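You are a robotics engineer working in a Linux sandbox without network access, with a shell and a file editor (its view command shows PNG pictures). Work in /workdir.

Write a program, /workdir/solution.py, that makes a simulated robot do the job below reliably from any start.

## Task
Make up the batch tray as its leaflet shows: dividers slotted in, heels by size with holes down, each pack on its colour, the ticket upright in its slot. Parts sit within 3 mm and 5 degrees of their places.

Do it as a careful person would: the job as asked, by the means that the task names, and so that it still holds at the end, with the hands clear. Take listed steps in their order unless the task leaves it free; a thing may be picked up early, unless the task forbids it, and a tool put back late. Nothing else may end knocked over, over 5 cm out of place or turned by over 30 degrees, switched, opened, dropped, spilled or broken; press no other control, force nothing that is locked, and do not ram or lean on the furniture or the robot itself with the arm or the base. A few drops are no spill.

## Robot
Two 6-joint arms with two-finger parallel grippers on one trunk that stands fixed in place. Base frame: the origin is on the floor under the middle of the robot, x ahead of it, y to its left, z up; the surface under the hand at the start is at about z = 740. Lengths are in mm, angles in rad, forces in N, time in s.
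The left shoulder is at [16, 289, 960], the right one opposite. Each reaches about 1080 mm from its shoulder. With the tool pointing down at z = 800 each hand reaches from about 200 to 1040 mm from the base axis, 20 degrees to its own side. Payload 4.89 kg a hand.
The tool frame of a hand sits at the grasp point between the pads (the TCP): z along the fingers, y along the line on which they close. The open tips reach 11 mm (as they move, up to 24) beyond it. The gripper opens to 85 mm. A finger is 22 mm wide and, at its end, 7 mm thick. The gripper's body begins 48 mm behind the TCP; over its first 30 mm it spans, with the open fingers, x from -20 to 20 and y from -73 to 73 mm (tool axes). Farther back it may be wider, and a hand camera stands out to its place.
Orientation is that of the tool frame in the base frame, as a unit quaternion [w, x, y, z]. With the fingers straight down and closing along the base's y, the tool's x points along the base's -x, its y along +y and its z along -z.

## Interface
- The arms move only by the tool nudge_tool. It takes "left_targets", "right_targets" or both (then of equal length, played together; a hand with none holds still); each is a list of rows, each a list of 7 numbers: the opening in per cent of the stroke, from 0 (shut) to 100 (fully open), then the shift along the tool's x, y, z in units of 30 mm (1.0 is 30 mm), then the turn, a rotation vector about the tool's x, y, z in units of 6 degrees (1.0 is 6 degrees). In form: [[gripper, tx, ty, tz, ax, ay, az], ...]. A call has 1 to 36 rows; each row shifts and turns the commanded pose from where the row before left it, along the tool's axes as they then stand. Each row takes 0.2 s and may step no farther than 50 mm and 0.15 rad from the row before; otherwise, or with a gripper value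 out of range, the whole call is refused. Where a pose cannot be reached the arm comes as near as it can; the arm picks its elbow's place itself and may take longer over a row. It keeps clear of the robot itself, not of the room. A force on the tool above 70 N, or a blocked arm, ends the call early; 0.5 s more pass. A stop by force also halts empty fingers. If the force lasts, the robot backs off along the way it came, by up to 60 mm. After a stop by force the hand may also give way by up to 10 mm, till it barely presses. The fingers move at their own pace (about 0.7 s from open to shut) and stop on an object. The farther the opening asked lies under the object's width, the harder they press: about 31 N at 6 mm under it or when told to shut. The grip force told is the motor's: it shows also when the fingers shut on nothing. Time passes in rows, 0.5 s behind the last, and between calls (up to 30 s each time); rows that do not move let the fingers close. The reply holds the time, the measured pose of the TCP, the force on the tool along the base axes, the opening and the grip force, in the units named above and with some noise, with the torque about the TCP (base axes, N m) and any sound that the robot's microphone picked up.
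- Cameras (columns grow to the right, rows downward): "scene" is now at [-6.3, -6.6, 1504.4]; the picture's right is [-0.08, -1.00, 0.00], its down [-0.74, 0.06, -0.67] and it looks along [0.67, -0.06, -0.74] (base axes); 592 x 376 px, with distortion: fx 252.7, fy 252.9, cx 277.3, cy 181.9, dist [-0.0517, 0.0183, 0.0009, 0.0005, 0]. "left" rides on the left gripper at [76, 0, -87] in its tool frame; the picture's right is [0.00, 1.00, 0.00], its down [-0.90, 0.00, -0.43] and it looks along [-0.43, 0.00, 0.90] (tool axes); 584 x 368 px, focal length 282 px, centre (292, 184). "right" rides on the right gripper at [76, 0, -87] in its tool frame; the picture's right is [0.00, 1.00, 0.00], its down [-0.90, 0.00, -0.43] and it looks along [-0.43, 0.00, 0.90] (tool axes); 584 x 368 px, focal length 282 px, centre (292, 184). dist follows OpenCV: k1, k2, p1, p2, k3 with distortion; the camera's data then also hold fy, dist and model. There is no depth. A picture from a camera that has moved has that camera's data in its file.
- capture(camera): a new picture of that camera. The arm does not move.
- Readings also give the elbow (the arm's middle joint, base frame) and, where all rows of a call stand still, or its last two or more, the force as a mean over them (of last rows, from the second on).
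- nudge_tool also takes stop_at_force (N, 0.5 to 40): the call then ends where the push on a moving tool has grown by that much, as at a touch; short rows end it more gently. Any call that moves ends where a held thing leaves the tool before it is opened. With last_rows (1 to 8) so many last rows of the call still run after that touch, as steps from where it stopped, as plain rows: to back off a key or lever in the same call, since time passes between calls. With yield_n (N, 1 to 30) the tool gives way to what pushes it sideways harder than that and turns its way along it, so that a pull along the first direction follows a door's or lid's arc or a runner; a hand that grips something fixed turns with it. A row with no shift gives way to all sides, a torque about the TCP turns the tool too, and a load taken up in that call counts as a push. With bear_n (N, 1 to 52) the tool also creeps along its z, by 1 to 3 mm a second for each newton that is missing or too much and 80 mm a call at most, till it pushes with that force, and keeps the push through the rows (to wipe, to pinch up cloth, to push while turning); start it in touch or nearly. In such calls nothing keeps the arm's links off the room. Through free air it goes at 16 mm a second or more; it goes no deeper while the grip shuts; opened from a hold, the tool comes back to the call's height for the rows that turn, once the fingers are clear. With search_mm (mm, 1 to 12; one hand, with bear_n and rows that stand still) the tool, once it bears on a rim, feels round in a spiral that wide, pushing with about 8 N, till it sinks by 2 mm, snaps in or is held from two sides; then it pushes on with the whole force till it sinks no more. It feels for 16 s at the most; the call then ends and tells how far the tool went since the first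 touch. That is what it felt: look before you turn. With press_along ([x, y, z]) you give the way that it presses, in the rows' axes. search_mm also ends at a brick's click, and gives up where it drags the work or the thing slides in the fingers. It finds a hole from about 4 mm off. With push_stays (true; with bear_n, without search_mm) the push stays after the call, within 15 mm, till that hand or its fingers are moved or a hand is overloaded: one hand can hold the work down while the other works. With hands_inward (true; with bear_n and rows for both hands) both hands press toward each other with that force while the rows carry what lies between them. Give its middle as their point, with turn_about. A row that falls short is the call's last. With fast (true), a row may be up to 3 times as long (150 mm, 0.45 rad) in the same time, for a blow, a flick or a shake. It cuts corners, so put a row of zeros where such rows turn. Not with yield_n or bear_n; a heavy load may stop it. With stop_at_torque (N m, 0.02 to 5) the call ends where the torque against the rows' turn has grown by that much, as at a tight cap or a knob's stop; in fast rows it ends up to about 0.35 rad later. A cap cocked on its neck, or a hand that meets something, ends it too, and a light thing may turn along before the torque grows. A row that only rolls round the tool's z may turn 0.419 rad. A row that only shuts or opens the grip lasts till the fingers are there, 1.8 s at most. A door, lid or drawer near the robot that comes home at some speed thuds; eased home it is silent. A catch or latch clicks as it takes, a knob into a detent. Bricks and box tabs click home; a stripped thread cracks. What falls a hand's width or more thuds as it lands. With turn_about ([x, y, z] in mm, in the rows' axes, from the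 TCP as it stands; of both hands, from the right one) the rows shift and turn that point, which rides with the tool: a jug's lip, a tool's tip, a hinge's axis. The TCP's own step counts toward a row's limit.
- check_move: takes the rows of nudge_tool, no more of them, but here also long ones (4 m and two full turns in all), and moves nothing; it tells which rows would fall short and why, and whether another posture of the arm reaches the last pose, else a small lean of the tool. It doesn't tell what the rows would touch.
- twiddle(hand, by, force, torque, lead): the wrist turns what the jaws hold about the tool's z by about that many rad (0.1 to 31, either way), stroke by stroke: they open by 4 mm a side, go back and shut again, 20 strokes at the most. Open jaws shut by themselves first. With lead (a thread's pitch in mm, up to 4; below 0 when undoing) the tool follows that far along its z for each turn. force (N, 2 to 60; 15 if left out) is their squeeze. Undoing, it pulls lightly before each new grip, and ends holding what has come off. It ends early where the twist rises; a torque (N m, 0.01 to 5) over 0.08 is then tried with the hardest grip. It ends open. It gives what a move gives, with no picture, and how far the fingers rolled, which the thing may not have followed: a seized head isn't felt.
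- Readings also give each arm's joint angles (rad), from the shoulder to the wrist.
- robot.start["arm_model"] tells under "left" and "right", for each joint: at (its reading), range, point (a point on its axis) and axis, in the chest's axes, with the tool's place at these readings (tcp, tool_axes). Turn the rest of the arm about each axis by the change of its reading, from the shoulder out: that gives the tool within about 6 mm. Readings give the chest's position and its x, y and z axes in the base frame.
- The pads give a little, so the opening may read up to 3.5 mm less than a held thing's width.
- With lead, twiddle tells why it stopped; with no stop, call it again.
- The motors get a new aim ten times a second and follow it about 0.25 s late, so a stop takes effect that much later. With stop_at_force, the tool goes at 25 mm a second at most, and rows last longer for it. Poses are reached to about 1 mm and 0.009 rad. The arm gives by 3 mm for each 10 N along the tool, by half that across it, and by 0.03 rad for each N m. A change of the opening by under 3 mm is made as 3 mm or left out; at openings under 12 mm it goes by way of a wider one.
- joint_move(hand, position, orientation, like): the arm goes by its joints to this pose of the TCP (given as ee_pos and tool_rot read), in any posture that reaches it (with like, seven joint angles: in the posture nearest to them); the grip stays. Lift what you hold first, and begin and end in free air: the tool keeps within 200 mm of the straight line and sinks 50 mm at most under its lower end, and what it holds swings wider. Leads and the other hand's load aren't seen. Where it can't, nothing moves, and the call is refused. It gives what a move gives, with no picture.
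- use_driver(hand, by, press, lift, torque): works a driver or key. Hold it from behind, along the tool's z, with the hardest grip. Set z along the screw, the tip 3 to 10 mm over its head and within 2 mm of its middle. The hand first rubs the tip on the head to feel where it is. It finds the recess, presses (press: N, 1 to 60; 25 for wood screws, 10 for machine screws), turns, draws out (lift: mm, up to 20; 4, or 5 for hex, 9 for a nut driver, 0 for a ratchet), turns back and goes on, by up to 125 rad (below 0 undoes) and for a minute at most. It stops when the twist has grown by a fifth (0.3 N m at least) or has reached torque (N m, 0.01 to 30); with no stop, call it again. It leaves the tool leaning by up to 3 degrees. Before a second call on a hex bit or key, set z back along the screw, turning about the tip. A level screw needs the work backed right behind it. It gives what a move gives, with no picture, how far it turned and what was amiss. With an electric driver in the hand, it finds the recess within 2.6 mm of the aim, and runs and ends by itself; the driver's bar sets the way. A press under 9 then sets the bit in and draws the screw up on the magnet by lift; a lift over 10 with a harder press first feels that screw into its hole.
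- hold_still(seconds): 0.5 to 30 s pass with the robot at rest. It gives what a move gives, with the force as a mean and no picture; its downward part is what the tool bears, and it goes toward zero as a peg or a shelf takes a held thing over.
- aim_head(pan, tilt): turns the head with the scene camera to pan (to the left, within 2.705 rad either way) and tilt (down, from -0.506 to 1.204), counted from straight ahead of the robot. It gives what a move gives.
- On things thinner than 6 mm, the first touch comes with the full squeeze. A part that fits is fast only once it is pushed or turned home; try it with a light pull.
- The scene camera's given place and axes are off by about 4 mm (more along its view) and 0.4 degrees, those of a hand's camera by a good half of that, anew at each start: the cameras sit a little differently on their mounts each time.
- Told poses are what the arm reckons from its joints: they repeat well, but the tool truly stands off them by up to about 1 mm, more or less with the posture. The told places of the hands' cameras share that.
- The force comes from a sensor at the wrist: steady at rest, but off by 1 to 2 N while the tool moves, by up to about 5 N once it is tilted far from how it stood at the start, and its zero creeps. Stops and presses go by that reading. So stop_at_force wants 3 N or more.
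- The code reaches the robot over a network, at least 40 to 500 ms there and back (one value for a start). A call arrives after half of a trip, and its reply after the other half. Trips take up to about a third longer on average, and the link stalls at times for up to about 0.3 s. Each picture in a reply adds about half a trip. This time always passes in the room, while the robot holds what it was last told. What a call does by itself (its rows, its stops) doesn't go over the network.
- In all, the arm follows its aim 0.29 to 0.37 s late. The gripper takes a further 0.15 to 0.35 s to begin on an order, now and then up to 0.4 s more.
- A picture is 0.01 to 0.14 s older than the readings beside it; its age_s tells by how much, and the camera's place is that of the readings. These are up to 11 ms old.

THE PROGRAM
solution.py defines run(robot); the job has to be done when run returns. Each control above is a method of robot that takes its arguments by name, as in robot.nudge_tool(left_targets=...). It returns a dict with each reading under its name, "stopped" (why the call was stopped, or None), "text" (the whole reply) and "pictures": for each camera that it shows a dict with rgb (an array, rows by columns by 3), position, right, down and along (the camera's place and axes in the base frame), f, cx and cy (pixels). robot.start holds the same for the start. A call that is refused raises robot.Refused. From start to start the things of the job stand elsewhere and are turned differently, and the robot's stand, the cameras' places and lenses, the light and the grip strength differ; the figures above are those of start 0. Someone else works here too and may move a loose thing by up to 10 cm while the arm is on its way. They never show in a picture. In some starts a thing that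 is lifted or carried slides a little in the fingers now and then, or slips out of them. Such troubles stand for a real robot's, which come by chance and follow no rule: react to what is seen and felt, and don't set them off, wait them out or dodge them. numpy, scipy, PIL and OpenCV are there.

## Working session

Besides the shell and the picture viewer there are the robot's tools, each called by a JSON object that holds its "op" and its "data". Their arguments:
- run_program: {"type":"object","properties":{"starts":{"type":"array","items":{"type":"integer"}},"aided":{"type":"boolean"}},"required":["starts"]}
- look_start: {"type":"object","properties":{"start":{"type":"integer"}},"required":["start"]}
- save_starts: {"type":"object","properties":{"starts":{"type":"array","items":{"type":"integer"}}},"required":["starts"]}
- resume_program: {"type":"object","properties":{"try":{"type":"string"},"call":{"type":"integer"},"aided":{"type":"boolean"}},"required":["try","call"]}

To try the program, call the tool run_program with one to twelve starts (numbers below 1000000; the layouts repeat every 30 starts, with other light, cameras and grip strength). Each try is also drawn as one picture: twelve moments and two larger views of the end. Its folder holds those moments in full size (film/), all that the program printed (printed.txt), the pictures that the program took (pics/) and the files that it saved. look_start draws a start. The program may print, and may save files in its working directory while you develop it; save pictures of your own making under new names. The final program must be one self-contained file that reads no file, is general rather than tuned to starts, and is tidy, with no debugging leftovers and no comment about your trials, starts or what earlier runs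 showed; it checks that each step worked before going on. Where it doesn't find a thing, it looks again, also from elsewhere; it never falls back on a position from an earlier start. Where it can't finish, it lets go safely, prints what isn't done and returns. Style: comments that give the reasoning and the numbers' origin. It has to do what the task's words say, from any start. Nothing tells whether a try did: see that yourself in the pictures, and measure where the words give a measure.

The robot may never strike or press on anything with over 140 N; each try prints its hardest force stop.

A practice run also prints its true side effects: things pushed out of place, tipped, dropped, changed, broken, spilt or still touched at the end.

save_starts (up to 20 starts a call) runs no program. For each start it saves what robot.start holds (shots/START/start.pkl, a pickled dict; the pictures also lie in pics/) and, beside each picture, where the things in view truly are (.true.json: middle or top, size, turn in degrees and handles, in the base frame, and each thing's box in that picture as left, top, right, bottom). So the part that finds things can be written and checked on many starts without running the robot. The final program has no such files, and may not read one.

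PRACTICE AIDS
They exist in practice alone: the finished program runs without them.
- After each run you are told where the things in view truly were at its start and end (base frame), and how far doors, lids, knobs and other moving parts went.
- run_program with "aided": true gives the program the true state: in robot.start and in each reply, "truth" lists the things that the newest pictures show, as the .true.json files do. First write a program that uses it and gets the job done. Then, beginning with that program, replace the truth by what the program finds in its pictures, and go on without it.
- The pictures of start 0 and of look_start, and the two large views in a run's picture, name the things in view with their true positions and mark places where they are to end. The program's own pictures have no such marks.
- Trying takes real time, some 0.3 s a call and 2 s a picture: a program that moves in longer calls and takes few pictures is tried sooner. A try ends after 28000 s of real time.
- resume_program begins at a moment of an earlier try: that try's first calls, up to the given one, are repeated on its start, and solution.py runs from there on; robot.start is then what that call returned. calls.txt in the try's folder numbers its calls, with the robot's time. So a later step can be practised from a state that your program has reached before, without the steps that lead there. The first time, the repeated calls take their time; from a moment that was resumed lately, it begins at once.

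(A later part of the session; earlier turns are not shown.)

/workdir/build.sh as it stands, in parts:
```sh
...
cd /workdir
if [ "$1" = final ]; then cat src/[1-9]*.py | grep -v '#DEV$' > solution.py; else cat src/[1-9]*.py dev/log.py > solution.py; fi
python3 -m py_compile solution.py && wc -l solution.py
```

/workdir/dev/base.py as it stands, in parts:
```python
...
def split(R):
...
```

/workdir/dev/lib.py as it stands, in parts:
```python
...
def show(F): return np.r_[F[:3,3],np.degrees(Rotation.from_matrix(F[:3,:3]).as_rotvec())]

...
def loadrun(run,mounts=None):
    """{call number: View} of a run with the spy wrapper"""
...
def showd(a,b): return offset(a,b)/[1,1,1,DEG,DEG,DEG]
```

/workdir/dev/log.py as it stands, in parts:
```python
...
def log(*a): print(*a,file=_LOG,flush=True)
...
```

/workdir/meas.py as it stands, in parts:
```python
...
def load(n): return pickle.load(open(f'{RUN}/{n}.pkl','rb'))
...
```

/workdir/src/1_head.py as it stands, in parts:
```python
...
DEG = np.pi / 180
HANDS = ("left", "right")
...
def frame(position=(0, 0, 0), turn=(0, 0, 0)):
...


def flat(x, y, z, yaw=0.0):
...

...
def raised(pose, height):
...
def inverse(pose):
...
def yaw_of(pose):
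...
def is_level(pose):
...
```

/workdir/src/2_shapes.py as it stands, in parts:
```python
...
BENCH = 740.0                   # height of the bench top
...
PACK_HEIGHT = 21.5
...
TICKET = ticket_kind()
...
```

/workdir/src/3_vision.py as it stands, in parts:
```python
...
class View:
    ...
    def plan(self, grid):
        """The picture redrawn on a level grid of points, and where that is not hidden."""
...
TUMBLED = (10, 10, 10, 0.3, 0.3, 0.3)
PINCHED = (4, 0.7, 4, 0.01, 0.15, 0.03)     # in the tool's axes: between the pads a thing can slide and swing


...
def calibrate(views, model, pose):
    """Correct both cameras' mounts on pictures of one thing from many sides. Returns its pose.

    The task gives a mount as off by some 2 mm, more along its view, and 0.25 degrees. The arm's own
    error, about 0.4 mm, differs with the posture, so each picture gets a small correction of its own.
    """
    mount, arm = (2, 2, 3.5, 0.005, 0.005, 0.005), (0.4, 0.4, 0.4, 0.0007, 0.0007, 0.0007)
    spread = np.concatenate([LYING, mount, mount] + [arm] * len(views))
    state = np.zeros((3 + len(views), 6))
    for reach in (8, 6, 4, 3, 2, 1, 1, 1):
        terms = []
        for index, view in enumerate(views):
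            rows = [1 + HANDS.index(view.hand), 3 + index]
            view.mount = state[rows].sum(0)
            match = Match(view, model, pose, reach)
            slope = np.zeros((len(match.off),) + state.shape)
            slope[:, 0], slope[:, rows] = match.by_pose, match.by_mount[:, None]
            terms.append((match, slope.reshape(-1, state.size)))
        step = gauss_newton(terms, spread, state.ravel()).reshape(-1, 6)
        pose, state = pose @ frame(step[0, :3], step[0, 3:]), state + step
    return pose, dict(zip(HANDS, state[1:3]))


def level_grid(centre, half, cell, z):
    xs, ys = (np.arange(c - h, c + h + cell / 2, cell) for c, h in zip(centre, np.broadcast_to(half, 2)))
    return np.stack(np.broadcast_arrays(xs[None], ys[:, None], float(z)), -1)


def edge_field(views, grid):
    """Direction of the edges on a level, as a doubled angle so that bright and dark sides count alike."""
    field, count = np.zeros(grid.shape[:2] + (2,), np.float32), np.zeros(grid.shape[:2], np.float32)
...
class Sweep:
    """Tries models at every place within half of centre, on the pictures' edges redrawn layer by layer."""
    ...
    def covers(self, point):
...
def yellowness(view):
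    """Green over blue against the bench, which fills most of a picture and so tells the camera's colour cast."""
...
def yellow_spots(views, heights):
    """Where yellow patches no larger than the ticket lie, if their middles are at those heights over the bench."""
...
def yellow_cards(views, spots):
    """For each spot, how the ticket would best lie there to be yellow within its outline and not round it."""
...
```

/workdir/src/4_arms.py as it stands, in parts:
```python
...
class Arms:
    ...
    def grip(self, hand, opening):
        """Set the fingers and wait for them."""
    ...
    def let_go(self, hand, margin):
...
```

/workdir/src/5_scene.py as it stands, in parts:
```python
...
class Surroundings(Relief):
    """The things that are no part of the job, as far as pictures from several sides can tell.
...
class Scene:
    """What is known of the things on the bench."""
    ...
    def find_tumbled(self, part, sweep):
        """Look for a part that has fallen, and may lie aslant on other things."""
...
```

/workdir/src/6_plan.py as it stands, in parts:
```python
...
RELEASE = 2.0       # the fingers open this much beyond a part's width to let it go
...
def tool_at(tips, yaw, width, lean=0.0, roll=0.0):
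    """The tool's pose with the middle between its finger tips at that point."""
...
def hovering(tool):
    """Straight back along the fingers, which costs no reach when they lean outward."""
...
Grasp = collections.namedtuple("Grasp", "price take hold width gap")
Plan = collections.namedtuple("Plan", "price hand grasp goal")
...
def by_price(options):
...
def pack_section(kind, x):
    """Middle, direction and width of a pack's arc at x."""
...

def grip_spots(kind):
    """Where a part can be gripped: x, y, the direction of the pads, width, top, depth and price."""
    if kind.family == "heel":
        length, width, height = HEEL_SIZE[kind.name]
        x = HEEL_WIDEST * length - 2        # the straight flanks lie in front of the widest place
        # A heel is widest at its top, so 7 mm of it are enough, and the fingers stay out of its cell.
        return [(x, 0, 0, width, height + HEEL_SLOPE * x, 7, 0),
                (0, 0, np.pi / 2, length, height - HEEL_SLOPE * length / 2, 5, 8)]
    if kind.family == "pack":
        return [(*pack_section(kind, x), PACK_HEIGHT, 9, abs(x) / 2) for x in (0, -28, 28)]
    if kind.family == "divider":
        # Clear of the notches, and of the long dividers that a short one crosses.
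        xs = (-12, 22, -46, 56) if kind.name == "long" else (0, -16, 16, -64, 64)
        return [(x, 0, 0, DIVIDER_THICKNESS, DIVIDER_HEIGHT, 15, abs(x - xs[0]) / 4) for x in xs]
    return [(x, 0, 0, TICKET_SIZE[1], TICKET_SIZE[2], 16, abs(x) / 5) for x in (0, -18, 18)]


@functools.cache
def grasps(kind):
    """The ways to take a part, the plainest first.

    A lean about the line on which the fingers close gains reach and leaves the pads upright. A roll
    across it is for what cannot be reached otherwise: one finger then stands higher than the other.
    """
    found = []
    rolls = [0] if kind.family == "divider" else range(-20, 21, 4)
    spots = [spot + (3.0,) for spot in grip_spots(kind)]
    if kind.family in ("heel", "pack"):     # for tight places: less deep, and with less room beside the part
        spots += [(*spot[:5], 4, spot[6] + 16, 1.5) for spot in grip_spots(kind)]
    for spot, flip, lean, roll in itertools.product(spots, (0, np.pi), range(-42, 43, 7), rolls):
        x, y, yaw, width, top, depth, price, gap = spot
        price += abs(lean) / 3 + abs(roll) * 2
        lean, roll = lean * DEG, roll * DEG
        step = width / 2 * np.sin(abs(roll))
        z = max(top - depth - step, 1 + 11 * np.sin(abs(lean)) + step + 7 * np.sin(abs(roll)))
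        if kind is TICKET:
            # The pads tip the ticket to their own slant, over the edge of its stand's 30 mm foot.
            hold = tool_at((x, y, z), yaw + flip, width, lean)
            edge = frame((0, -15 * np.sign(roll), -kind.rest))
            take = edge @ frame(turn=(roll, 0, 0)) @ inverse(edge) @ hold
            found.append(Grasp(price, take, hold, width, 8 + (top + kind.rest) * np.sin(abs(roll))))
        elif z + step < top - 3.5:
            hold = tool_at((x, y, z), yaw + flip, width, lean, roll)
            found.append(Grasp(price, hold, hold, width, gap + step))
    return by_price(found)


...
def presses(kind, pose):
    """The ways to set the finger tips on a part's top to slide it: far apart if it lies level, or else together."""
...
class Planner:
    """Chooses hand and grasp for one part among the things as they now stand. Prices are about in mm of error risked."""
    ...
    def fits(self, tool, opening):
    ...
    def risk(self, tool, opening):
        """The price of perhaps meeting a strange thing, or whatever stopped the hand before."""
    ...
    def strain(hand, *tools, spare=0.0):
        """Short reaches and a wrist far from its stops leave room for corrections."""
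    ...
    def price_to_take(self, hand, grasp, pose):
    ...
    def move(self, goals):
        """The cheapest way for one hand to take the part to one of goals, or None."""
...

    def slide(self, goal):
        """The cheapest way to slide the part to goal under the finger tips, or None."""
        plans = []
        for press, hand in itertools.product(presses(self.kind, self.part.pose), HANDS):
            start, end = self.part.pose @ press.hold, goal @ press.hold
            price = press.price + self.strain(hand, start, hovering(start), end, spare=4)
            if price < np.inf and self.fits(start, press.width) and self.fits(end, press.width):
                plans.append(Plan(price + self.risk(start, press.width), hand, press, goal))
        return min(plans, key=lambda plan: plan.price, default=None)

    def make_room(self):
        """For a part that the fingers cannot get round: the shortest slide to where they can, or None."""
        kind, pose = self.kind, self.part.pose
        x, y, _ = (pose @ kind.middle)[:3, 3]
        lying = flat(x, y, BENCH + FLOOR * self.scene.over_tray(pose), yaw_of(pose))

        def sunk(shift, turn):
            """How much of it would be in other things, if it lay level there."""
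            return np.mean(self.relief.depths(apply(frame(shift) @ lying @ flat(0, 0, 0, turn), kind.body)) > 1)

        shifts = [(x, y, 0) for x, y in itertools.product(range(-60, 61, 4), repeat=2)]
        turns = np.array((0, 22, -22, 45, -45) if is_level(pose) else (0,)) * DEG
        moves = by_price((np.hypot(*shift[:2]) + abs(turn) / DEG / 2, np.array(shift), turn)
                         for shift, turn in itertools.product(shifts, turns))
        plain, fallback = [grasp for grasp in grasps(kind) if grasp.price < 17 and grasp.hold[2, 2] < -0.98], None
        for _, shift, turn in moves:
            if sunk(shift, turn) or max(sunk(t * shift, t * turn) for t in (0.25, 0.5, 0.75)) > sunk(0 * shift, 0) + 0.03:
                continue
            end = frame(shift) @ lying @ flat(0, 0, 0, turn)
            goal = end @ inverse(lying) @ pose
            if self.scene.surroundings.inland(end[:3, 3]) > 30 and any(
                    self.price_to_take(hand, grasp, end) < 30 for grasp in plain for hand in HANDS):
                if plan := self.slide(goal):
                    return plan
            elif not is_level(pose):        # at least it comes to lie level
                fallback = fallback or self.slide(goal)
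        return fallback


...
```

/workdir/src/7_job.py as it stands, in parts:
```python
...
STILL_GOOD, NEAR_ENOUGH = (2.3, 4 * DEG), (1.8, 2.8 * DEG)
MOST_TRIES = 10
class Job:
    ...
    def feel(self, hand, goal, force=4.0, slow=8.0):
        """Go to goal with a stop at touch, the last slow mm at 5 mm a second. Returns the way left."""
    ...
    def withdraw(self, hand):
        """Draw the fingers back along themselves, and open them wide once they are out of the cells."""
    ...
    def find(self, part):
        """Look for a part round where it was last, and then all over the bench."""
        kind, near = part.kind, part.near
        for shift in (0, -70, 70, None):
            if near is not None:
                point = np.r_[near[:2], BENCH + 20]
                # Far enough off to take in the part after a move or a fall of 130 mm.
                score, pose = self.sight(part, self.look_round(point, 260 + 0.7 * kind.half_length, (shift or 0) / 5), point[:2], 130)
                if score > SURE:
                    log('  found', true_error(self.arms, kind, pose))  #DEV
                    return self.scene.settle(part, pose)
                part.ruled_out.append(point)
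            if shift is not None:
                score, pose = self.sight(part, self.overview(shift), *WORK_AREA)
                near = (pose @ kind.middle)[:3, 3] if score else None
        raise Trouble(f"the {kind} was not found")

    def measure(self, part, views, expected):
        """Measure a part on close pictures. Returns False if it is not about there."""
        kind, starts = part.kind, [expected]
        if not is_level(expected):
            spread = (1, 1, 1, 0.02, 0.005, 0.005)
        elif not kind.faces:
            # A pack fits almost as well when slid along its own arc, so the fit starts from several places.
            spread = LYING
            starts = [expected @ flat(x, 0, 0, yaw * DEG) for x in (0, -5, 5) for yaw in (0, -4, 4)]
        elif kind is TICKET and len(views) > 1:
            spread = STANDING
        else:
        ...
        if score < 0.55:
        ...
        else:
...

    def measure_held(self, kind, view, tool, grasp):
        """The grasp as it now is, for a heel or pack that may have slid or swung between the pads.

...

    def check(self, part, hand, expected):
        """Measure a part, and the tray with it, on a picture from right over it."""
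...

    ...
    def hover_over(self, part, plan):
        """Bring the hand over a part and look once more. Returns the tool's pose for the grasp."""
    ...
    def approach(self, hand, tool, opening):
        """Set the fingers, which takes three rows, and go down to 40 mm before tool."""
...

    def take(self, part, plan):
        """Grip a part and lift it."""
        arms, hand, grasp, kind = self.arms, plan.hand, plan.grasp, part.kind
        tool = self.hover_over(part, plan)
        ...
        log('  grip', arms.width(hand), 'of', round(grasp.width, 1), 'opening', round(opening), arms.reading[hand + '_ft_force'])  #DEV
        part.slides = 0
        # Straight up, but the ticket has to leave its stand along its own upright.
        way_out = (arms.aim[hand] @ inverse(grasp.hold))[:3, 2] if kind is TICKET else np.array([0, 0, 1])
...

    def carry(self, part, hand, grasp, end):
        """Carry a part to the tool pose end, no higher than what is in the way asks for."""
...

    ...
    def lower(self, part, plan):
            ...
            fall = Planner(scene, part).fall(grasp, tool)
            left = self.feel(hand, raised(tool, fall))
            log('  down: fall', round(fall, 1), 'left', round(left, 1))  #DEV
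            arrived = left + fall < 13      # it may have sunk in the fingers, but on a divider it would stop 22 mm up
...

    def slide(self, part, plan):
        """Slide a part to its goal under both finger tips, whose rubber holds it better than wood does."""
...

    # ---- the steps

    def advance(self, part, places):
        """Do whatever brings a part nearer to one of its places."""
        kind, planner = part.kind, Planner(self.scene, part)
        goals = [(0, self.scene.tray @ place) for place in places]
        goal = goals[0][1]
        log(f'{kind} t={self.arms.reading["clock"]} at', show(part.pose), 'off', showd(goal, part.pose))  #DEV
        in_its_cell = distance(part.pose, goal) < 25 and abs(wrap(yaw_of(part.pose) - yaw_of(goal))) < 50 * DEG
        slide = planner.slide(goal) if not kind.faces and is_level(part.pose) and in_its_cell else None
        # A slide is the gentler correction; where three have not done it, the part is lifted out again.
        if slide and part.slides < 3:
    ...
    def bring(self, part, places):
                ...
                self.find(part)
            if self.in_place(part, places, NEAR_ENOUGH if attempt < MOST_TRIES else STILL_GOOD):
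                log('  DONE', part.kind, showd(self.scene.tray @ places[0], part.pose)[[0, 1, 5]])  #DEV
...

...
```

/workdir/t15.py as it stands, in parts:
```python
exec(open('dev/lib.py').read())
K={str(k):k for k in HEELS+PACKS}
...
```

View /workdir/v/a.png

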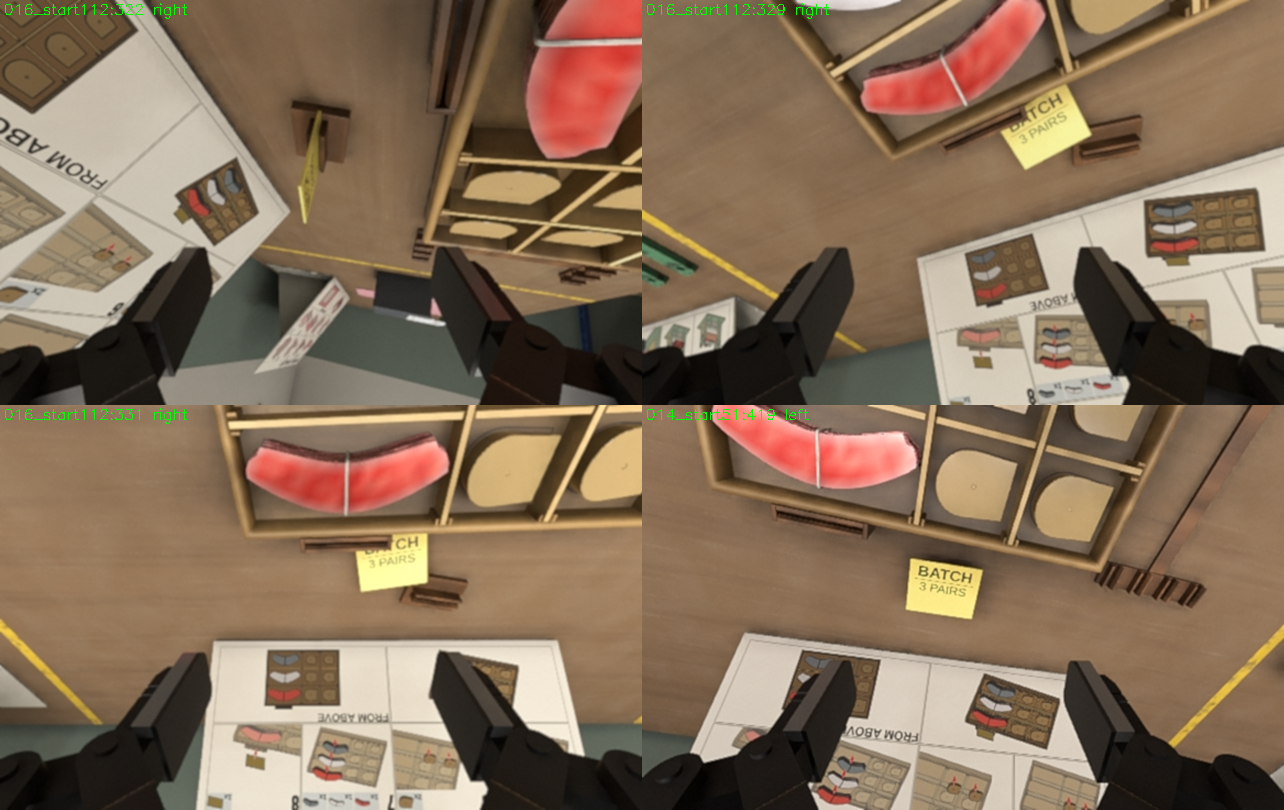

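```bash
cd /workdir; python3 - <<'E'
def sub(f,old,new):
    s=open(f).read(); assert s.count(old)==1,(f,old,s.count(old)); open(f,'w').write(s.replace(old,new))
def between(f,a,b):
    s=open(f).read(); return s[s.index(a):s.index(b,s.index(a))]
J='src/7_job.py'; P='src/6_plan.py'
sub('src/3_vision.py',"PINCHED = (4, 0.7, 4, 0.01, 0.15, 0.03)     # in the tool's axes: between the pads a thing can slide and swing\n","")
sub(J,between(J,"    def measure_held","    def check("),"")
sub(J,'''            if not kind.faces:
                grasp = self.measure_held(kind, view, arms.pose(hand), grasp)
''','')
sub(P,"def grip_spots(kind):","def grip_spots(kind, lifting):")
sub(P,'''        return [(*pack_section(kind, x), PACK_HEIGHT, 9, abs(x) / 2) for x in (0, -28, 28)]
''','''        # Held off its middle, it swings down by 20 degrees once it is lifted.
        return [(*pack_section(kind, x), PACK_HEIGHT, 7, abs(x) / 1.5) for x in ((0,) if lifting else (0, -28, 28))]
''')
sub(P,"def grasps(kind):","def grasps(kind, lifting=True):")
sub(P,"for spot in grip_spots(kind)]\n    if kind","for spot in grip_spots(kind, lifting)]\n    if kind")
sub(P,"1.5) for spot in grip_spots(kind)]","1.5) for spot in grip_spots(kind, lifting)]")
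sub(P,'''            hold = tool_at((x, y, z), yaw + flip, width, lean, roll)
            found.append(Grasp(price, hold, hold, width, gap + step))
''','''            take = tool_at((x, y, z), yaw + flip, width, lean, roll)
            # A pack gives more on its bulging side than on its hollow one, and so moves that way in the grip.
            hold = frame((0, -1.1, 0)) @ take if kind.family == "pack" else take
            found.append(Grasp(price, take, hold, width, gap + step))
''')
sub(P,between(P,"    def slide(self, goal):","    def make_room"),'''    @functools.cached_property
    def holds(self):
        """The ways to get hold of the part without lifting it, as (price, hand, grasp).

        The finger tips' rubber holds a heel better than the wood under it does. A pack has to be gripped.
        """
        pose = self.part.pose
        if self.kind.family == "pack":
            found = [(self.price_to_take(hand, grasp, pose), hand, grasp)
                     for grasp, hand in itertools.product(grasps(self.kind, lifting=False), HANDS)]
        else:
            found = [(press.price + self.strain(hand, tool, hovering(tool), spare=4) + self.risk(tool, press.width), hand, press)
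                     for press, hand in itertools.product(presses(self.kind, pose), HANDS)
                     if self.fits(tool := pose @ press.hold, press.width)]
        return by_price(hold for hold in found if hold[0] < np.inf)

    def slide(self, goal):
        """The cheapest way to slide the part to goal, or None."""
        return next((Plan(price, hand, grasp, goal) for price, hand, grasp in self.holds
                     if self.strain(hand, goal @ grasp.hold, spare=4) < np.inf
                     and self.fits(goal @ grasp.hold, grasp.width + RELEASE)), None)

''')
sub(J,'''    def take(self, part, plan):
        """Grip a part and lift it."""
''','''    def seize(self, part, plan):
        """Grip a part where it lies. Returns its pose."""
''')
sub(J,between(J,"        part.slides = 0\n","    def carry("),'''        return pose

    def take(self, part, plan):
        self.seize(part, plan)
        part.slides, tool = 0, self.arms.aim[plan.hand]
        # Straight up, but the ticket has to leave its stand along its own upright.
        way_out = (tool @ inverse(plan.grasp.hold))[:3, 2] if part.kind is TICKET else np.array([0, 0, 1])
        self.arms.move(plan.hand, frame(20 * way_out) @ tool, step=6.0)

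''')
sub(J,between(J,"    def slide(self, part, plan):","    # ---- the steps"),'''    def drag(self, part, plan, place):
        """Slide a part under the finger tips, which press on it with 4 N."""
        arms, hand = self.arms, plan.hand
        tool = self.hover_over(part, plan)
        self.approach(hand, tool, plan.grasp.width)
        arms.move(hand, raised(tool, 14))
        left = self.feel(hand, raised(tool, -4), force=3.0)
        start = arms.aim[hand]
        end = self.scene.tray @ place @ inverse(part.pose) @ start
        arms.move(hand, start, start, end, end, step=2.0, turn=0.03, bear_n=4)
        log('  slide: left', round(left, 1), showd(end, arms.pose(hand)), arms.reading[hand + '_ft_force'])  #DEV
        arms.move(hand, raised(arms.aim[hand], 10), step=4.0)

    def shift(self, part, plan, place):
        """Slide a pack between the fingers: first at its present height, so that an end comes off a divider."""
        arms, hand, middle = self.arms, plan.hand, part.kind.middle
        pose, goal = self.seize(part, plan), self.scene.tray @ place
        now, then = (pose @ middle)[:3, 3], (goal @ middle)[:3, 3]
        over = flat(*then[:2], now[2] + 1, yaw_of(goal) - yaw_of(pose)) @ frame(-now) @ pose
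        arms.move(hand, raised(arms.aim[hand], 1), over @ plan.grasp.hold, step=2.0, turn=0.03, stop_at_force=10)
        left = self.feel(hand, goal @ plan.grasp.hold)
        log('  slide: left', round(left, 1), arms.reading[hand + '_ft_force'])  #DEV
        arms.let_go(hand, RELEASE)

    def slide(self, part, plan):
        place, part.slides = inverse(self.scene.tray) @ plan.goal, part.slides + 1
        (self.shift if part.kind.family == "pack" else self.drag)(part, plan, place)
        self.withdraw(plan.hand)
        self.check(part, plan.hand, self.scene.tray @ place)

''')
sub(J,'''        slide = planner.slide(goal) if not kind.faces and is_level(part.pose) and in_its_cell else None
''','''        slides = kind.family == "pack" or kind.family == "heel" and is_level(part.pose)
        slide = planner.slide(goal) if slides and in_its_cell else None
''')
sub(J,"NEAR_ENOUGH if attempt < MOST_TRIES else STILL_GOOD","NEAR_ENOUGH if attempt < 4 else STILL_GOOD")
sub(J,'''            left = self.feel(hand, raised(tool, fall))
''','''            # A heel that falls the last few millimetres lands a fifth of that toward its heavy back.
            drift = goal[:3, 0] * fall / 5 * (kind.family == "heel")
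            left = self.feel(hand, frame(-drift) @ raised(tool, fall))
''')
sub(J,'''        kind, near = part.kind, part.near
''','''        kind, near = part.kind, part.near
        dump(self, part)  #DEV
''')
sub(J,'''        kind, planner = part.kind, Planner(self.scene, part)
''','''        kind, planner = part.kind, Planner(self.scene, part)
        dump(self, part)  #DEV
''')
open('dev/log.py','a').write('''def dump(job,part):
    s=job.scene; u=s.surroundings
    _pickle.dump(dict(tray=s.tray,rack=s.rack,stand=s.stand,sur=u and (u.heights,tuple(u.edge)),mount=job.arms.mount,index=s.parts.index(part),
        parts=[(p.pose,p.near,p.home) for p in s.parts]),open(f's{job.arms.robot.n:03d}.pkl','wb'))
''')
open('dev/lib.py','a').write('''
def loadscene(run,call):
    """the scene as dumped last before that call"""
    f=max((f for f in glob.glob(run+'/s[0-9]*.pkl') if int(f.split('/s')[-1][:-4])<=call),key=lambda f:int(f.split('/s')[-1][:-4]))
    d=pickle.load(open(f,'rb')); s=Scene(d['tray']); s.rack,s.stand=d['rack'],d['stand']
    if d['sur']:
        s.surroundings=u=Surroundings.__new__(Surroundings); u.cell=4; u.heights,u.edge=d['sur']
    for p,(pose,near,home) in zip(s.parts,d['parts']): p.pose,p.near,p.home=pose,near,home
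    return s,s.parts[d['index']],d['mount']
''')
E
./build.sh; cat > t16.py <<'E'
exec(open('dev/lib.py').read())
for r,calls,tray,stand in (('016_start112',(329,331,333),(792,48,-88),(995,68,-100)),('014_start51',(417,419,421),(780,117,-89),(948,151,-86))):
    r='runs/'+r; _,mounts=pickle.load(open(r+'/cal.pickle','rb')); V=loadrun(r,mounts); views=[V[c] for c in calls]
    sc=Scene(flat(*tray[:2],BENCH,tray[2]*DEG)@frame((0,-7,0))); sc.stand=flat(*stand[:2],BENCH,stand[2]*DEG); part=sc.parts[-1]
    sw=Sweep(views,np.array(stand[:2]),130,78)
    print('yellow',[np.percentile(yellowness(v),[99,99.5,99.8]) for v in views])
    spots=[s for s in yellow_spots(views,range(2,60,7)) if sw.covers(s)]; print(len(spots))
    found=yellow_cards(views,spots); print([(round(float(s),2),show(p@TICKET.middle)[:3]) for s,p in sorted(found,key=lambda r:-r[0])[:3]])
    s,p=sc.find_tumbled(part,sw); print(s,show(p@TICKET.middle) if s else None)
E
python3 t16.py
```

```text
1917 solution.py
yellow [array([1.3 , 1.39, 1.72]), array([1.31, 1.38, 1.81]), array([1.31, 1.35, 1.42])]
0
[]
0.0 None
yellow [array([1.35, 1.39, 1.41]), array([1.35, 1.47, 1.83]), array([1.39, 1.51, 1.76])]
9
[]
0.0 None
```

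```bash
cd /workdir && ls && wc -l src/* solution.py && cat build.sh && cat src/1_head.py src/2_shapes.py
```

```text
__pycache__
ba.py
build.sh
dev
heel_print.pickle
m2.py
m3.py
m4.py
m5.py
meas.py
montage.py
pics
runs
shapes.pickle
shots
show.py
solution.py
src
start0
t1.py
t10.py
t11.py
t12.py
t13.py
t14.py
t15.py
t16.py
t2.py
t3.py
t4.py
t5.py
t6.py
t7.py
t8.py
t9.py
truth.py
v
    77 src/1_head.py
   256 src/2_shapes.py
   304 src/3_vision.py
   169 src/4_arms.py
   228 src/5_scene.py
   286 src/6_plan.py
   561 src/7_job.py
  1917 solution.py
  3798 total
#!/bin/bash
# dev build by default; "final" strips the development lines
cd /workdir
if [ "$1" = final ]; then cat src/[1-9]*.py | grep -v '#DEV$' > solution.py; else cat src/[1-9]*.py dev/log.py > solution.py; fi
python3 -m py_compile solution.py && wc -l solution.py
"""Make up the batch tray: dividers, heels, packs and ticket, in the leaflet's order.

Every thing is found by fitting a model of its edges to pictures of the hand cameras. Each part
is looked at right before it is taken, measured again in the fingers right before it is put in,
and checked once more where it lies. Lengths are in mm, angles in rad, forces in N; a pose is a
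4 x 4 matrix in the base frame.
"""
import collections
import contextlib
import functools
import itertools

import cv2
import numpy as np
from scipy import ndimage, stats
from scipy.spatial.transform import Rotation

DEG = np.pi / 180
HANDS = ("left", "right")
SIDE = {"left": 1, "right": -1}
OTHER = {"left": "right", "right": "left"}


# ------------------------------------------------------------------------------------ poses

def frame(position=(0, 0, 0), turn=(0, 0, 0)):
    pose = np.eye(4)
    pose[:3, :3] = cv2.Rodrigues(np.array(turn, float))[0]
    pose[:3, 3] = position
    return pose


def flat(x, y, z, yaw=0.0):
    return frame((x, y, z), (0, 0, yaw))


def pitched(angle):
    return frame(turn=(0, angle, 0))


def raised(pose, height):
    return frame((0, 0, height)) @ pose


def inverse(pose):
    return np.linalg.inv(pose)


def apply(pose, points):
    return np.asarray(points, float) @ pose[:3, :3].T + pose[:3, 3]


def offset(a, b):
    """Shift and rotation vector that lead from pose a to pose b, in a's axes."""
    step = inverse(a) @ b
    return np.r_[step[:3, 3], Rotation.from_matrix(step[:3, :3]).as_rotvec()]


def distance(a, b):
    return np.linalg.norm(a[:2, 3] - b[:2, 3])


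def yaw_of(pose):
    return np.arctan2(pose[1, 0], pose[0, 0])


def is_level(pose):
    return pose[2, 2] > np.cos(0.5 * DEG)


def wrap(angle):
    return (angle + np.pi) % (2 * np.pi) - np.pi


def corners(xs, ys, zs):
    return np.array(list(itertools.product(xs, ys, zs)), float)


# ----------------------------------------------------------------------------------- shapes
# All sizes were measured on close pictures of the parts. The tray's frame lies on the bench under
# the middle of its inside: x along its length toward the packs, y toward the ticket's slot.
# A part's frame lies in the middle of its underside and is parallel to the tray's once it is in.

BENCH = 740.0                   # height of the bench top
FLOOR, RIM = 6.0, 28.0          # the tray's floor and the top of its walls, over the bench
INSIDE = (160.0, 117.0)         # half length and half width between the walls
WALL = 8.0
ROWS = {"large": 78.0, "medium": 0.0, "small": -78.0, "red": 78.0, "white": 0.0, "grey": -78.0}
HEEL_COLUMNS = (-119.0, -37.0)
PACK_COLUMN = 82.0
LONG_SLOTS, SHORT_SLOTS = (39.0, -39.0), (-78.0, 4.0)   # the long dividers are notched at SHORT_SLOTS
TICKET_SLOT = (82.0, 132.0)

DIVIDER_LENGTH = {"long": 318.8, "short": 232.8}
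DIVIDER_THICKNESS, DIVIDER_HEIGHT = 4.0, 22.0
NOTCH = [(-4.3, 0), (-2.4, 3.5), (-2.4, 11), (2.4, 11), (2.4, 3.5), (4.3, 0)]      # along the edge, depth
TICKET_SIZE = (66.0, 2.0, 55.0)
TICKET_IN_STAND, TICKET_IN_SLOT = 8.0, 12.0     # heights of its lower edge over the bench
RACK = (("short", -45.0), ("short", -15.0), ("long", 15.0), ("long", 45.0))     # across the rack
HEEL_SIZE = {"large": (60.0, 51.0, 17.2), "medium": (53.0, 45.0, 14.9), "small": (46.0, 39.0, 12.3)}
HEEL_SLOPE = 0.158              # the top rises toward the round back; the third size is its middle
HEEL_WIDEST = 0.103             # so many lengths behind the middle
PACK_HEIGHT = 21.5
# The top cover is 0.85 mm larger all round than the printed patch, and lies a little askew on its stack.
TOP_COVER = {"red": (1.0, 0.2, 0.35 * DEG), "white": (-0.3, -1.0, 0.55 * DEG), "grey": (1.1, 0.6, -1.5 * DEG)}

# Right halves of the coloured patches, from the hollow side to the bulging side.
PACK_HALF = {
    "red": [(0, -12.1), (8, -12.5), (19.4, -14.2), (51.3, -22.6), (57, -23.5), (59.2, -22.8),
            (63, -19.1), (68.3, -15.5), (70.5, -12), (71.5, -7.5), (70.3, -3.9), (66.7, -0.9),
            (55, 6.7), (38.5, 15.4), (30.5, 18.6), (20.5, 21.7), (8, 23.7), (0, 24.2)],
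    "white": [(0, -12.2), (6, -12.3), (15.4, -13.7), (27.8, -16.7), (49, -23), (53.3, -23.5),
              (54.8, -22.9), (58, -18.6), (64, -15.1), (66.3, -10.5), (67, -5), (62.9, -1.1), (55, 4.8),
              (45.3, 10.8), (36.3, 15.5), (28.1, 18.9), (19.1, 21.9), (9.4, 23.7), (0, 24.1)],
    "grey": [(0, -12.2), (5.3, -12.3), (15.9, -14.1), (44.8, -22.8), (48.7, -23.1), (52.7, -18.6),
             (58.9, -15.3), (61.3, -11), (62.1, -5.5), (58.6, -1.6), (50.8, 4.6), (42.9, 10),
             (30.6, 16.8), (17.5, 21.4), (9.6, 23.1), (0, 23.7)],
}

# The letters printed in the heels' cells, clockwise, so that the bright floor is on the left.
LETTER = {
    "large": [(8.8, -11.2), (-7.8, -11.2), (-7.8, 11.3), (-3.5, 11.3), (-3.5, -7.5), (8.8, -7.5)],
    "medium": [(-9.7, -9.1), (-9.7, 9.5), (-4.5, 9.5), (-0.1, -4), (4.3, 9.5), (9.4, 9.5), (9.4, -9.1),
               (6.2, -9.1), (6.2, 4.8), (1.2, -9.1), (-1.2, -9.1), (-6.5, 4.8), (-6.5, -9.1)],
    "small": [(-6.3, -10.2), (-9, -7.8), (-9.7, -5.4), (-6, -4.8), (-3.3, -7.6), (0.9, -8.1),
              (3.9, -7.3), (5.2, -4.6), (2.9, -2.1), (-4.2, -0.3), (-7.5, 1.5), (-8.9, 4.7),
              (-8.2, 8.5), (-5.5, 10.7), (-1.9, 11.6), (3.7, 11.3), (6.4, 10.2), (8.3, 6.8),
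              (4.9, 5.9), (2.6, 8.2), (-1.2, 8.7), (-3.8, 7.8), (-4.8, 5.4), (-2.9, 3.2), (4.4, 1.4),
              (7.7, -0.3), (9.4, -4.5), (8.6, -7.9), (6, -10.2), (2.9, -11.2), (-2.8, -11.2)],
}

# What an edge looks like: brighter on its left, an outline that may step either way, or a thin
# dark line. ABSENT marks where a BRIGHT_LEFT edge must not go on: in a notch or past an end.
BRIGHT_LEFT, OUTLINE, LINE, ABSENT = range(4)


def heel_outline(size):
    """Anticlockwise: a flat front, nearly straight flanks and half an ellipse for the back."""
    length, width, _ = HEEL_SIZE[size]
    arc = np.linspace(-np.pi / 2, np.pi / 2, 25)
    back = np.c_[length * (HEEL_WIDEST + (0.5 - HEEL_WIDEST) * np.cos(arc)), width / 2 * np.sin(arc)]
    return np.r_[[(-length / 2, -0.465 * width)], back, [(-length / 2, 0.465 * width)]]


def pack_outline(colour):
    half = np.array(PACK_HALF[colour], float)
    return np.r_[half, half[-2:0:-1] * (-1, 1)]


def grown(outline, margin):
    side = np.roll(outline, -1, 0) - outline
    after = side[:, ::-1] * (1, -1) / np.linalg.norm(side, axis=1)[:, None]
    before = np.roll(after, 1, 0)
    return outline + margin * (before + after) / (1 + np.sum(before * after, 1))[:, None]


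def rectangle(half_x, half_y):
    return np.array([(-half_x, -half_y), (half_x, -half_y), (half_x, half_y), (-half_x, half_y)])


def at_height(outline, z):
    outline = np.asarray(outline, float)
    return np.c_[outline, np.broadcast_to(z, len(outline))]


def along(path, spacing):
    """Points at about that spacing along a path, and its direction at each."""
    steps = np.diff(path, axis=0)
    lengths = np.linalg.norm(steps, axis=1)
    starts = np.r_[0, np.cumsum(lengths)]
    count = max(1, round(starts[-1] / spacing))
    stations = (np.arange(count) + 0.5) * starts[-1] / count
    piece = np.searchsorted(starts, stations) - 1
    tangents = steps[piece] / lengths[piece, None]
    return path[piece] + tangents * (stations - starts[piece])[:, None], tangents


class Model:
    """Points along a thing's edges, and boxes of its own that can hide them, in its frame."""

    def __init__(self):
        self.points, self.tangents = np.zeros((0, 3)), np.zeros((0, 3))
        self.kinds = np.zeros(0, int)
        self.boxes = []

    def trace(self, path, kind, spacing=2.0, closed=True):
        path = np.array(path, float)
        points, tangents = along(np.r_[path, path[:1]] if closed else path, spacing)
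        self.points, self.tangents = np.r_[self.points, points], np.r_[self.tangents, tangents]
        self.kinds = np.r_[self.kinds, np.full(len(points), kind)]
        return self

    def join(self, other, pose):
        self.points = np.r_[self.points, apply(pose, other.points)]
        self.tangents = np.r_[self.tangents, other.tangents @ pose[:3, :3].T]
        self.kinds = np.r_[self.kinds, other.kinds]
        return self

    def block(self, points, margin):
        """Hide what lies behind the box round these points. Edges on its top stay in view."""
        self.boxes.append((points.min(0) - (margin, margin, -0.05), points.max(0) + (margin, margin, -0.05)))
        return self

    def in_sight(self, eye):
        clear = np.ones(len(self.points), bool)
        ray = eye - self.points + 1e-9
        for low, high in self.boxes:
            a, b = (low - self.points) / ray, (high - self.points) / ray
            enter, leave = np.minimum(a, b).max(1), np.maximum(a, b).min(1)
            # A box behind the point does not hide it, but the point is then no part of an outline.
            clear &= (enter > leave) | ((leave < 0) & (self.kinds != OUTLINE))
        return clear


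class Kind:
    """A kind of part: its footprint, its height and the edges that show when it is the right way up."""

    def __init__(self, name, family, outline, height, model, rest=0.0):
        self.name, self.family, self.outline, self.height, self.upright = name, family, outline, height, model
        self.rest = rest        # height of its underside over the bench before it is taken
        self.faces = {}         # of a plate, the edges that show when its side +y or -y is up
        self.half_length = outline[:, 0].max()
        ring = along(np.r_[outline, outline[:1]], 6.0)[0]
        self.body = np.concatenate([at_height(ring, z) for z in np.linspace(0, height, 4)])
        self.middle = frame((0, 0, height / 2))

    def model(self, pose):
        # From 25 degrees on, a plate's face shows more of itself than its thin top.
        return self.faces[np.sign(pose[2, 1])] if self.faces and abs(pose[2, 1]) > 0.42 else self.upright

    def straightened(self, pose):
        """Upright, with its top where it was."""
        return flat(*apply(pose, (0, 0, self.height))[:2], pose[2, 3], yaw_of(pose))

    def __str__(self):
        return f"{self.name} {self.family}".strip()


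def face_models(profile, thickness, kind):
    """Both faces of a plate from their (x, z) outline, which runs anticlockwise as seen from -y."""
    x, z = np.array(profile, float).T
    return {side: Model().trace(np.c_[x, np.full(len(x), side * thickness / 2), z][::-side], kind) for side in (1, -1)}


def trace_bar(model, pose, start, end, kind, spacing=3.0):
    """Both edges of a divider's bright top, from start to end along it."""
    for way in (1, -1):
        edge = [(x, -way * DIVIDER_THICKNESS / 2, DIVIDER_HEIGHT) for x in (start, end)[::way]]
        model.trace(apply(pose, edge), kind, spacing, closed=False)


def divider_kind(name):
    half, height = DIVIDER_LENGTH[name] / 2, DIVIDER_HEIGHT
    upper, lower = (SHORT_SLOTS, ()) if name == "long" else ((), LONG_SLOTS[::-1])
    mouths = [x + side * NOTCH[-1][0] for x in upper for side in (-1, 1)]
    stops = [-half] + mouths + [half]
    top = Model()
    for start, end in zip(stops[::2], stops[1::2]):
        trace_bar(top, frame(), start, end, BRIGHT_LEFT)
    for start, end in zip(mouths[::2], mouths[1::2]):
        trace_bar(top, frame(), start + 1.5, end - 1.5, ABSENT, 1.0)
    for way in (1, -1):
        top.trace([(way * half, way * y, height) for y in (-1.2, 1.2)], BRIGHT_LEFT, 0.4, closed=False)
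        trace_bar(top, frame(), way * (half + 22) - 18, way * (half + 22) + 18, ABSENT)
    kind = Kind(name, "divider", rectangle(half, DIVIDER_THICKNESS / 2), height, top, rest=6.0)
    kind.faces = face_models(
        [(-half, 0)] + [(x + dx, depth) for x in lower for dx, depth in NOTCH] + [(half, 0), (half, height)]
        + [(x - dx, height - depth) for x in upper[::-1] for dx, depth in NOTCH] + [(-half, height)],
        DIVIDER_THICKNESS, BRIGHT_LEFT)
    return kind


def heel_kind(size):
    outline = heel_outline(size)
    top = at_height(outline, HEEL_SIZE[size][2] + HEEL_SLOPE * outline[:, 0])
    return Kind(size, "heel", outline, top[:, 2].max(), Model().trace(top, BRIGHT_LEFT))


def pack_kind(colour):
    outline = grown(pack_outline(colour), 0.85)
    x, y, yaw = TOP_COVER[colour]
    top = apply(flat(x, y, 0, yaw), at_height(outline, PACK_HEIGHT))
    return Kind(colour, "pack", outline, PACK_HEIGHT, Model().trace(top, BRIGHT_LEFT))


def ticket_kind():
    length, thickness, height = TICKET_SIZE
    x, y = length / 2, thickness / 2
    standing, hidden = Model(), RIM - TICKET_IN_SLOT        # by its stand or its slot
    for side in (1, -1):
        standing.trace([(-x, side * y, hidden), (-x, side * y, height), (x, side * y, height), (x, side * y, hidden)],
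                       OUTLINE, closed=False)
        # All that shows of its ends from straight above.
        standing.trace([(side * x, -0.5, height), (side * x, 0.5, height)], OUTLINE, 0.2, closed=False)
    standing.block(corners((-x, x), (-y, y), (0, height)), -0.05)
    kind = Kind("", "ticket", rectangle(x, y), height, standing, rest=TICKET_IN_STAND)
    kind.faces = face_models([(-x, 0), (x, 0), (x, height), (-x, height)], thickness, OUTLINE)
    return kind


DIVIDERS = {name: divider_kind(name) for name in DIVIDER_LENGTH}
HEELS = [heel_kind(size) for size in HEEL_SIZE]
PACKS = [pack_kind(colour) for colour in PACK_HALF]
TICKET = ticket_kind()

# The places in the tray's frame, in the leaflet's order. A plate that is the same at both ends may stand either way round.
PLACES = {
    DIVIDERS["long"]: [flat(0, y, FLOOR) for y in LONG_SLOTS],
    DIVIDERS["short"]: [flat(x, 0, FLOOR, way * np.pi / 2) for x in SHORT_SLOTS for way in (1, -1)],
    **{kind: [flat(x, ROWS[kind.name], FLOOR) for x in HEEL_COLUMNS] for kind in HEELS},
    **{kind: [flat(PACK_COLUMN, ROWS[kind.name], FLOOR)] for kind in PACKS},
    TICKET: [flat(*TICKET_SLOT, TICKET_IN_SLOT, yaw) for yaw in (0, np.pi)],
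}


def tray_model(contents=()):
    """The prints on the tray's floor and the tops of its dividers; contents are (kind, pose in the tray)."""
    model, z = Model(), FLOOR + 0.3
    for size, x in itertools.product(HEEL_SIZE, HEEL_COLUMNS):
        model.trace(at_height(heel_outline(size) + (x, ROWS[size]), z), LINE, 4)
        model.trace(at_height(np.add(LETTER[size], (x, ROWS[size])), z), BRIGHT_LEFT, 3)
    for colour in PACK_HALF:
        model.trace(at_height(pack_outline(colour) + (PACK_COLUMN + 0.2, ROWS[colour]), z), OUTLINE, 4)
    x, y = INSIDE
    for way in (1, -1):
        model.block(corners((way * x, way * (x + WALL)), (-y, y), (FLOOR, RIM)), 1.5)
        model.block(corners((-x, x), (way * y, way * (y + WALL)), (FLOOR, RIM)), 1.5)
    for kind, pose in contents:
        model.block(apply(pose, kind.body), 1.5)
        if kind.family == "divider" and is_level(pose):
            half = kind.half_length - 8        # short of the ribs
            trace_bar(model, pose, -half, half, BRIGHT_LEFT, 6.0)
    return model
```

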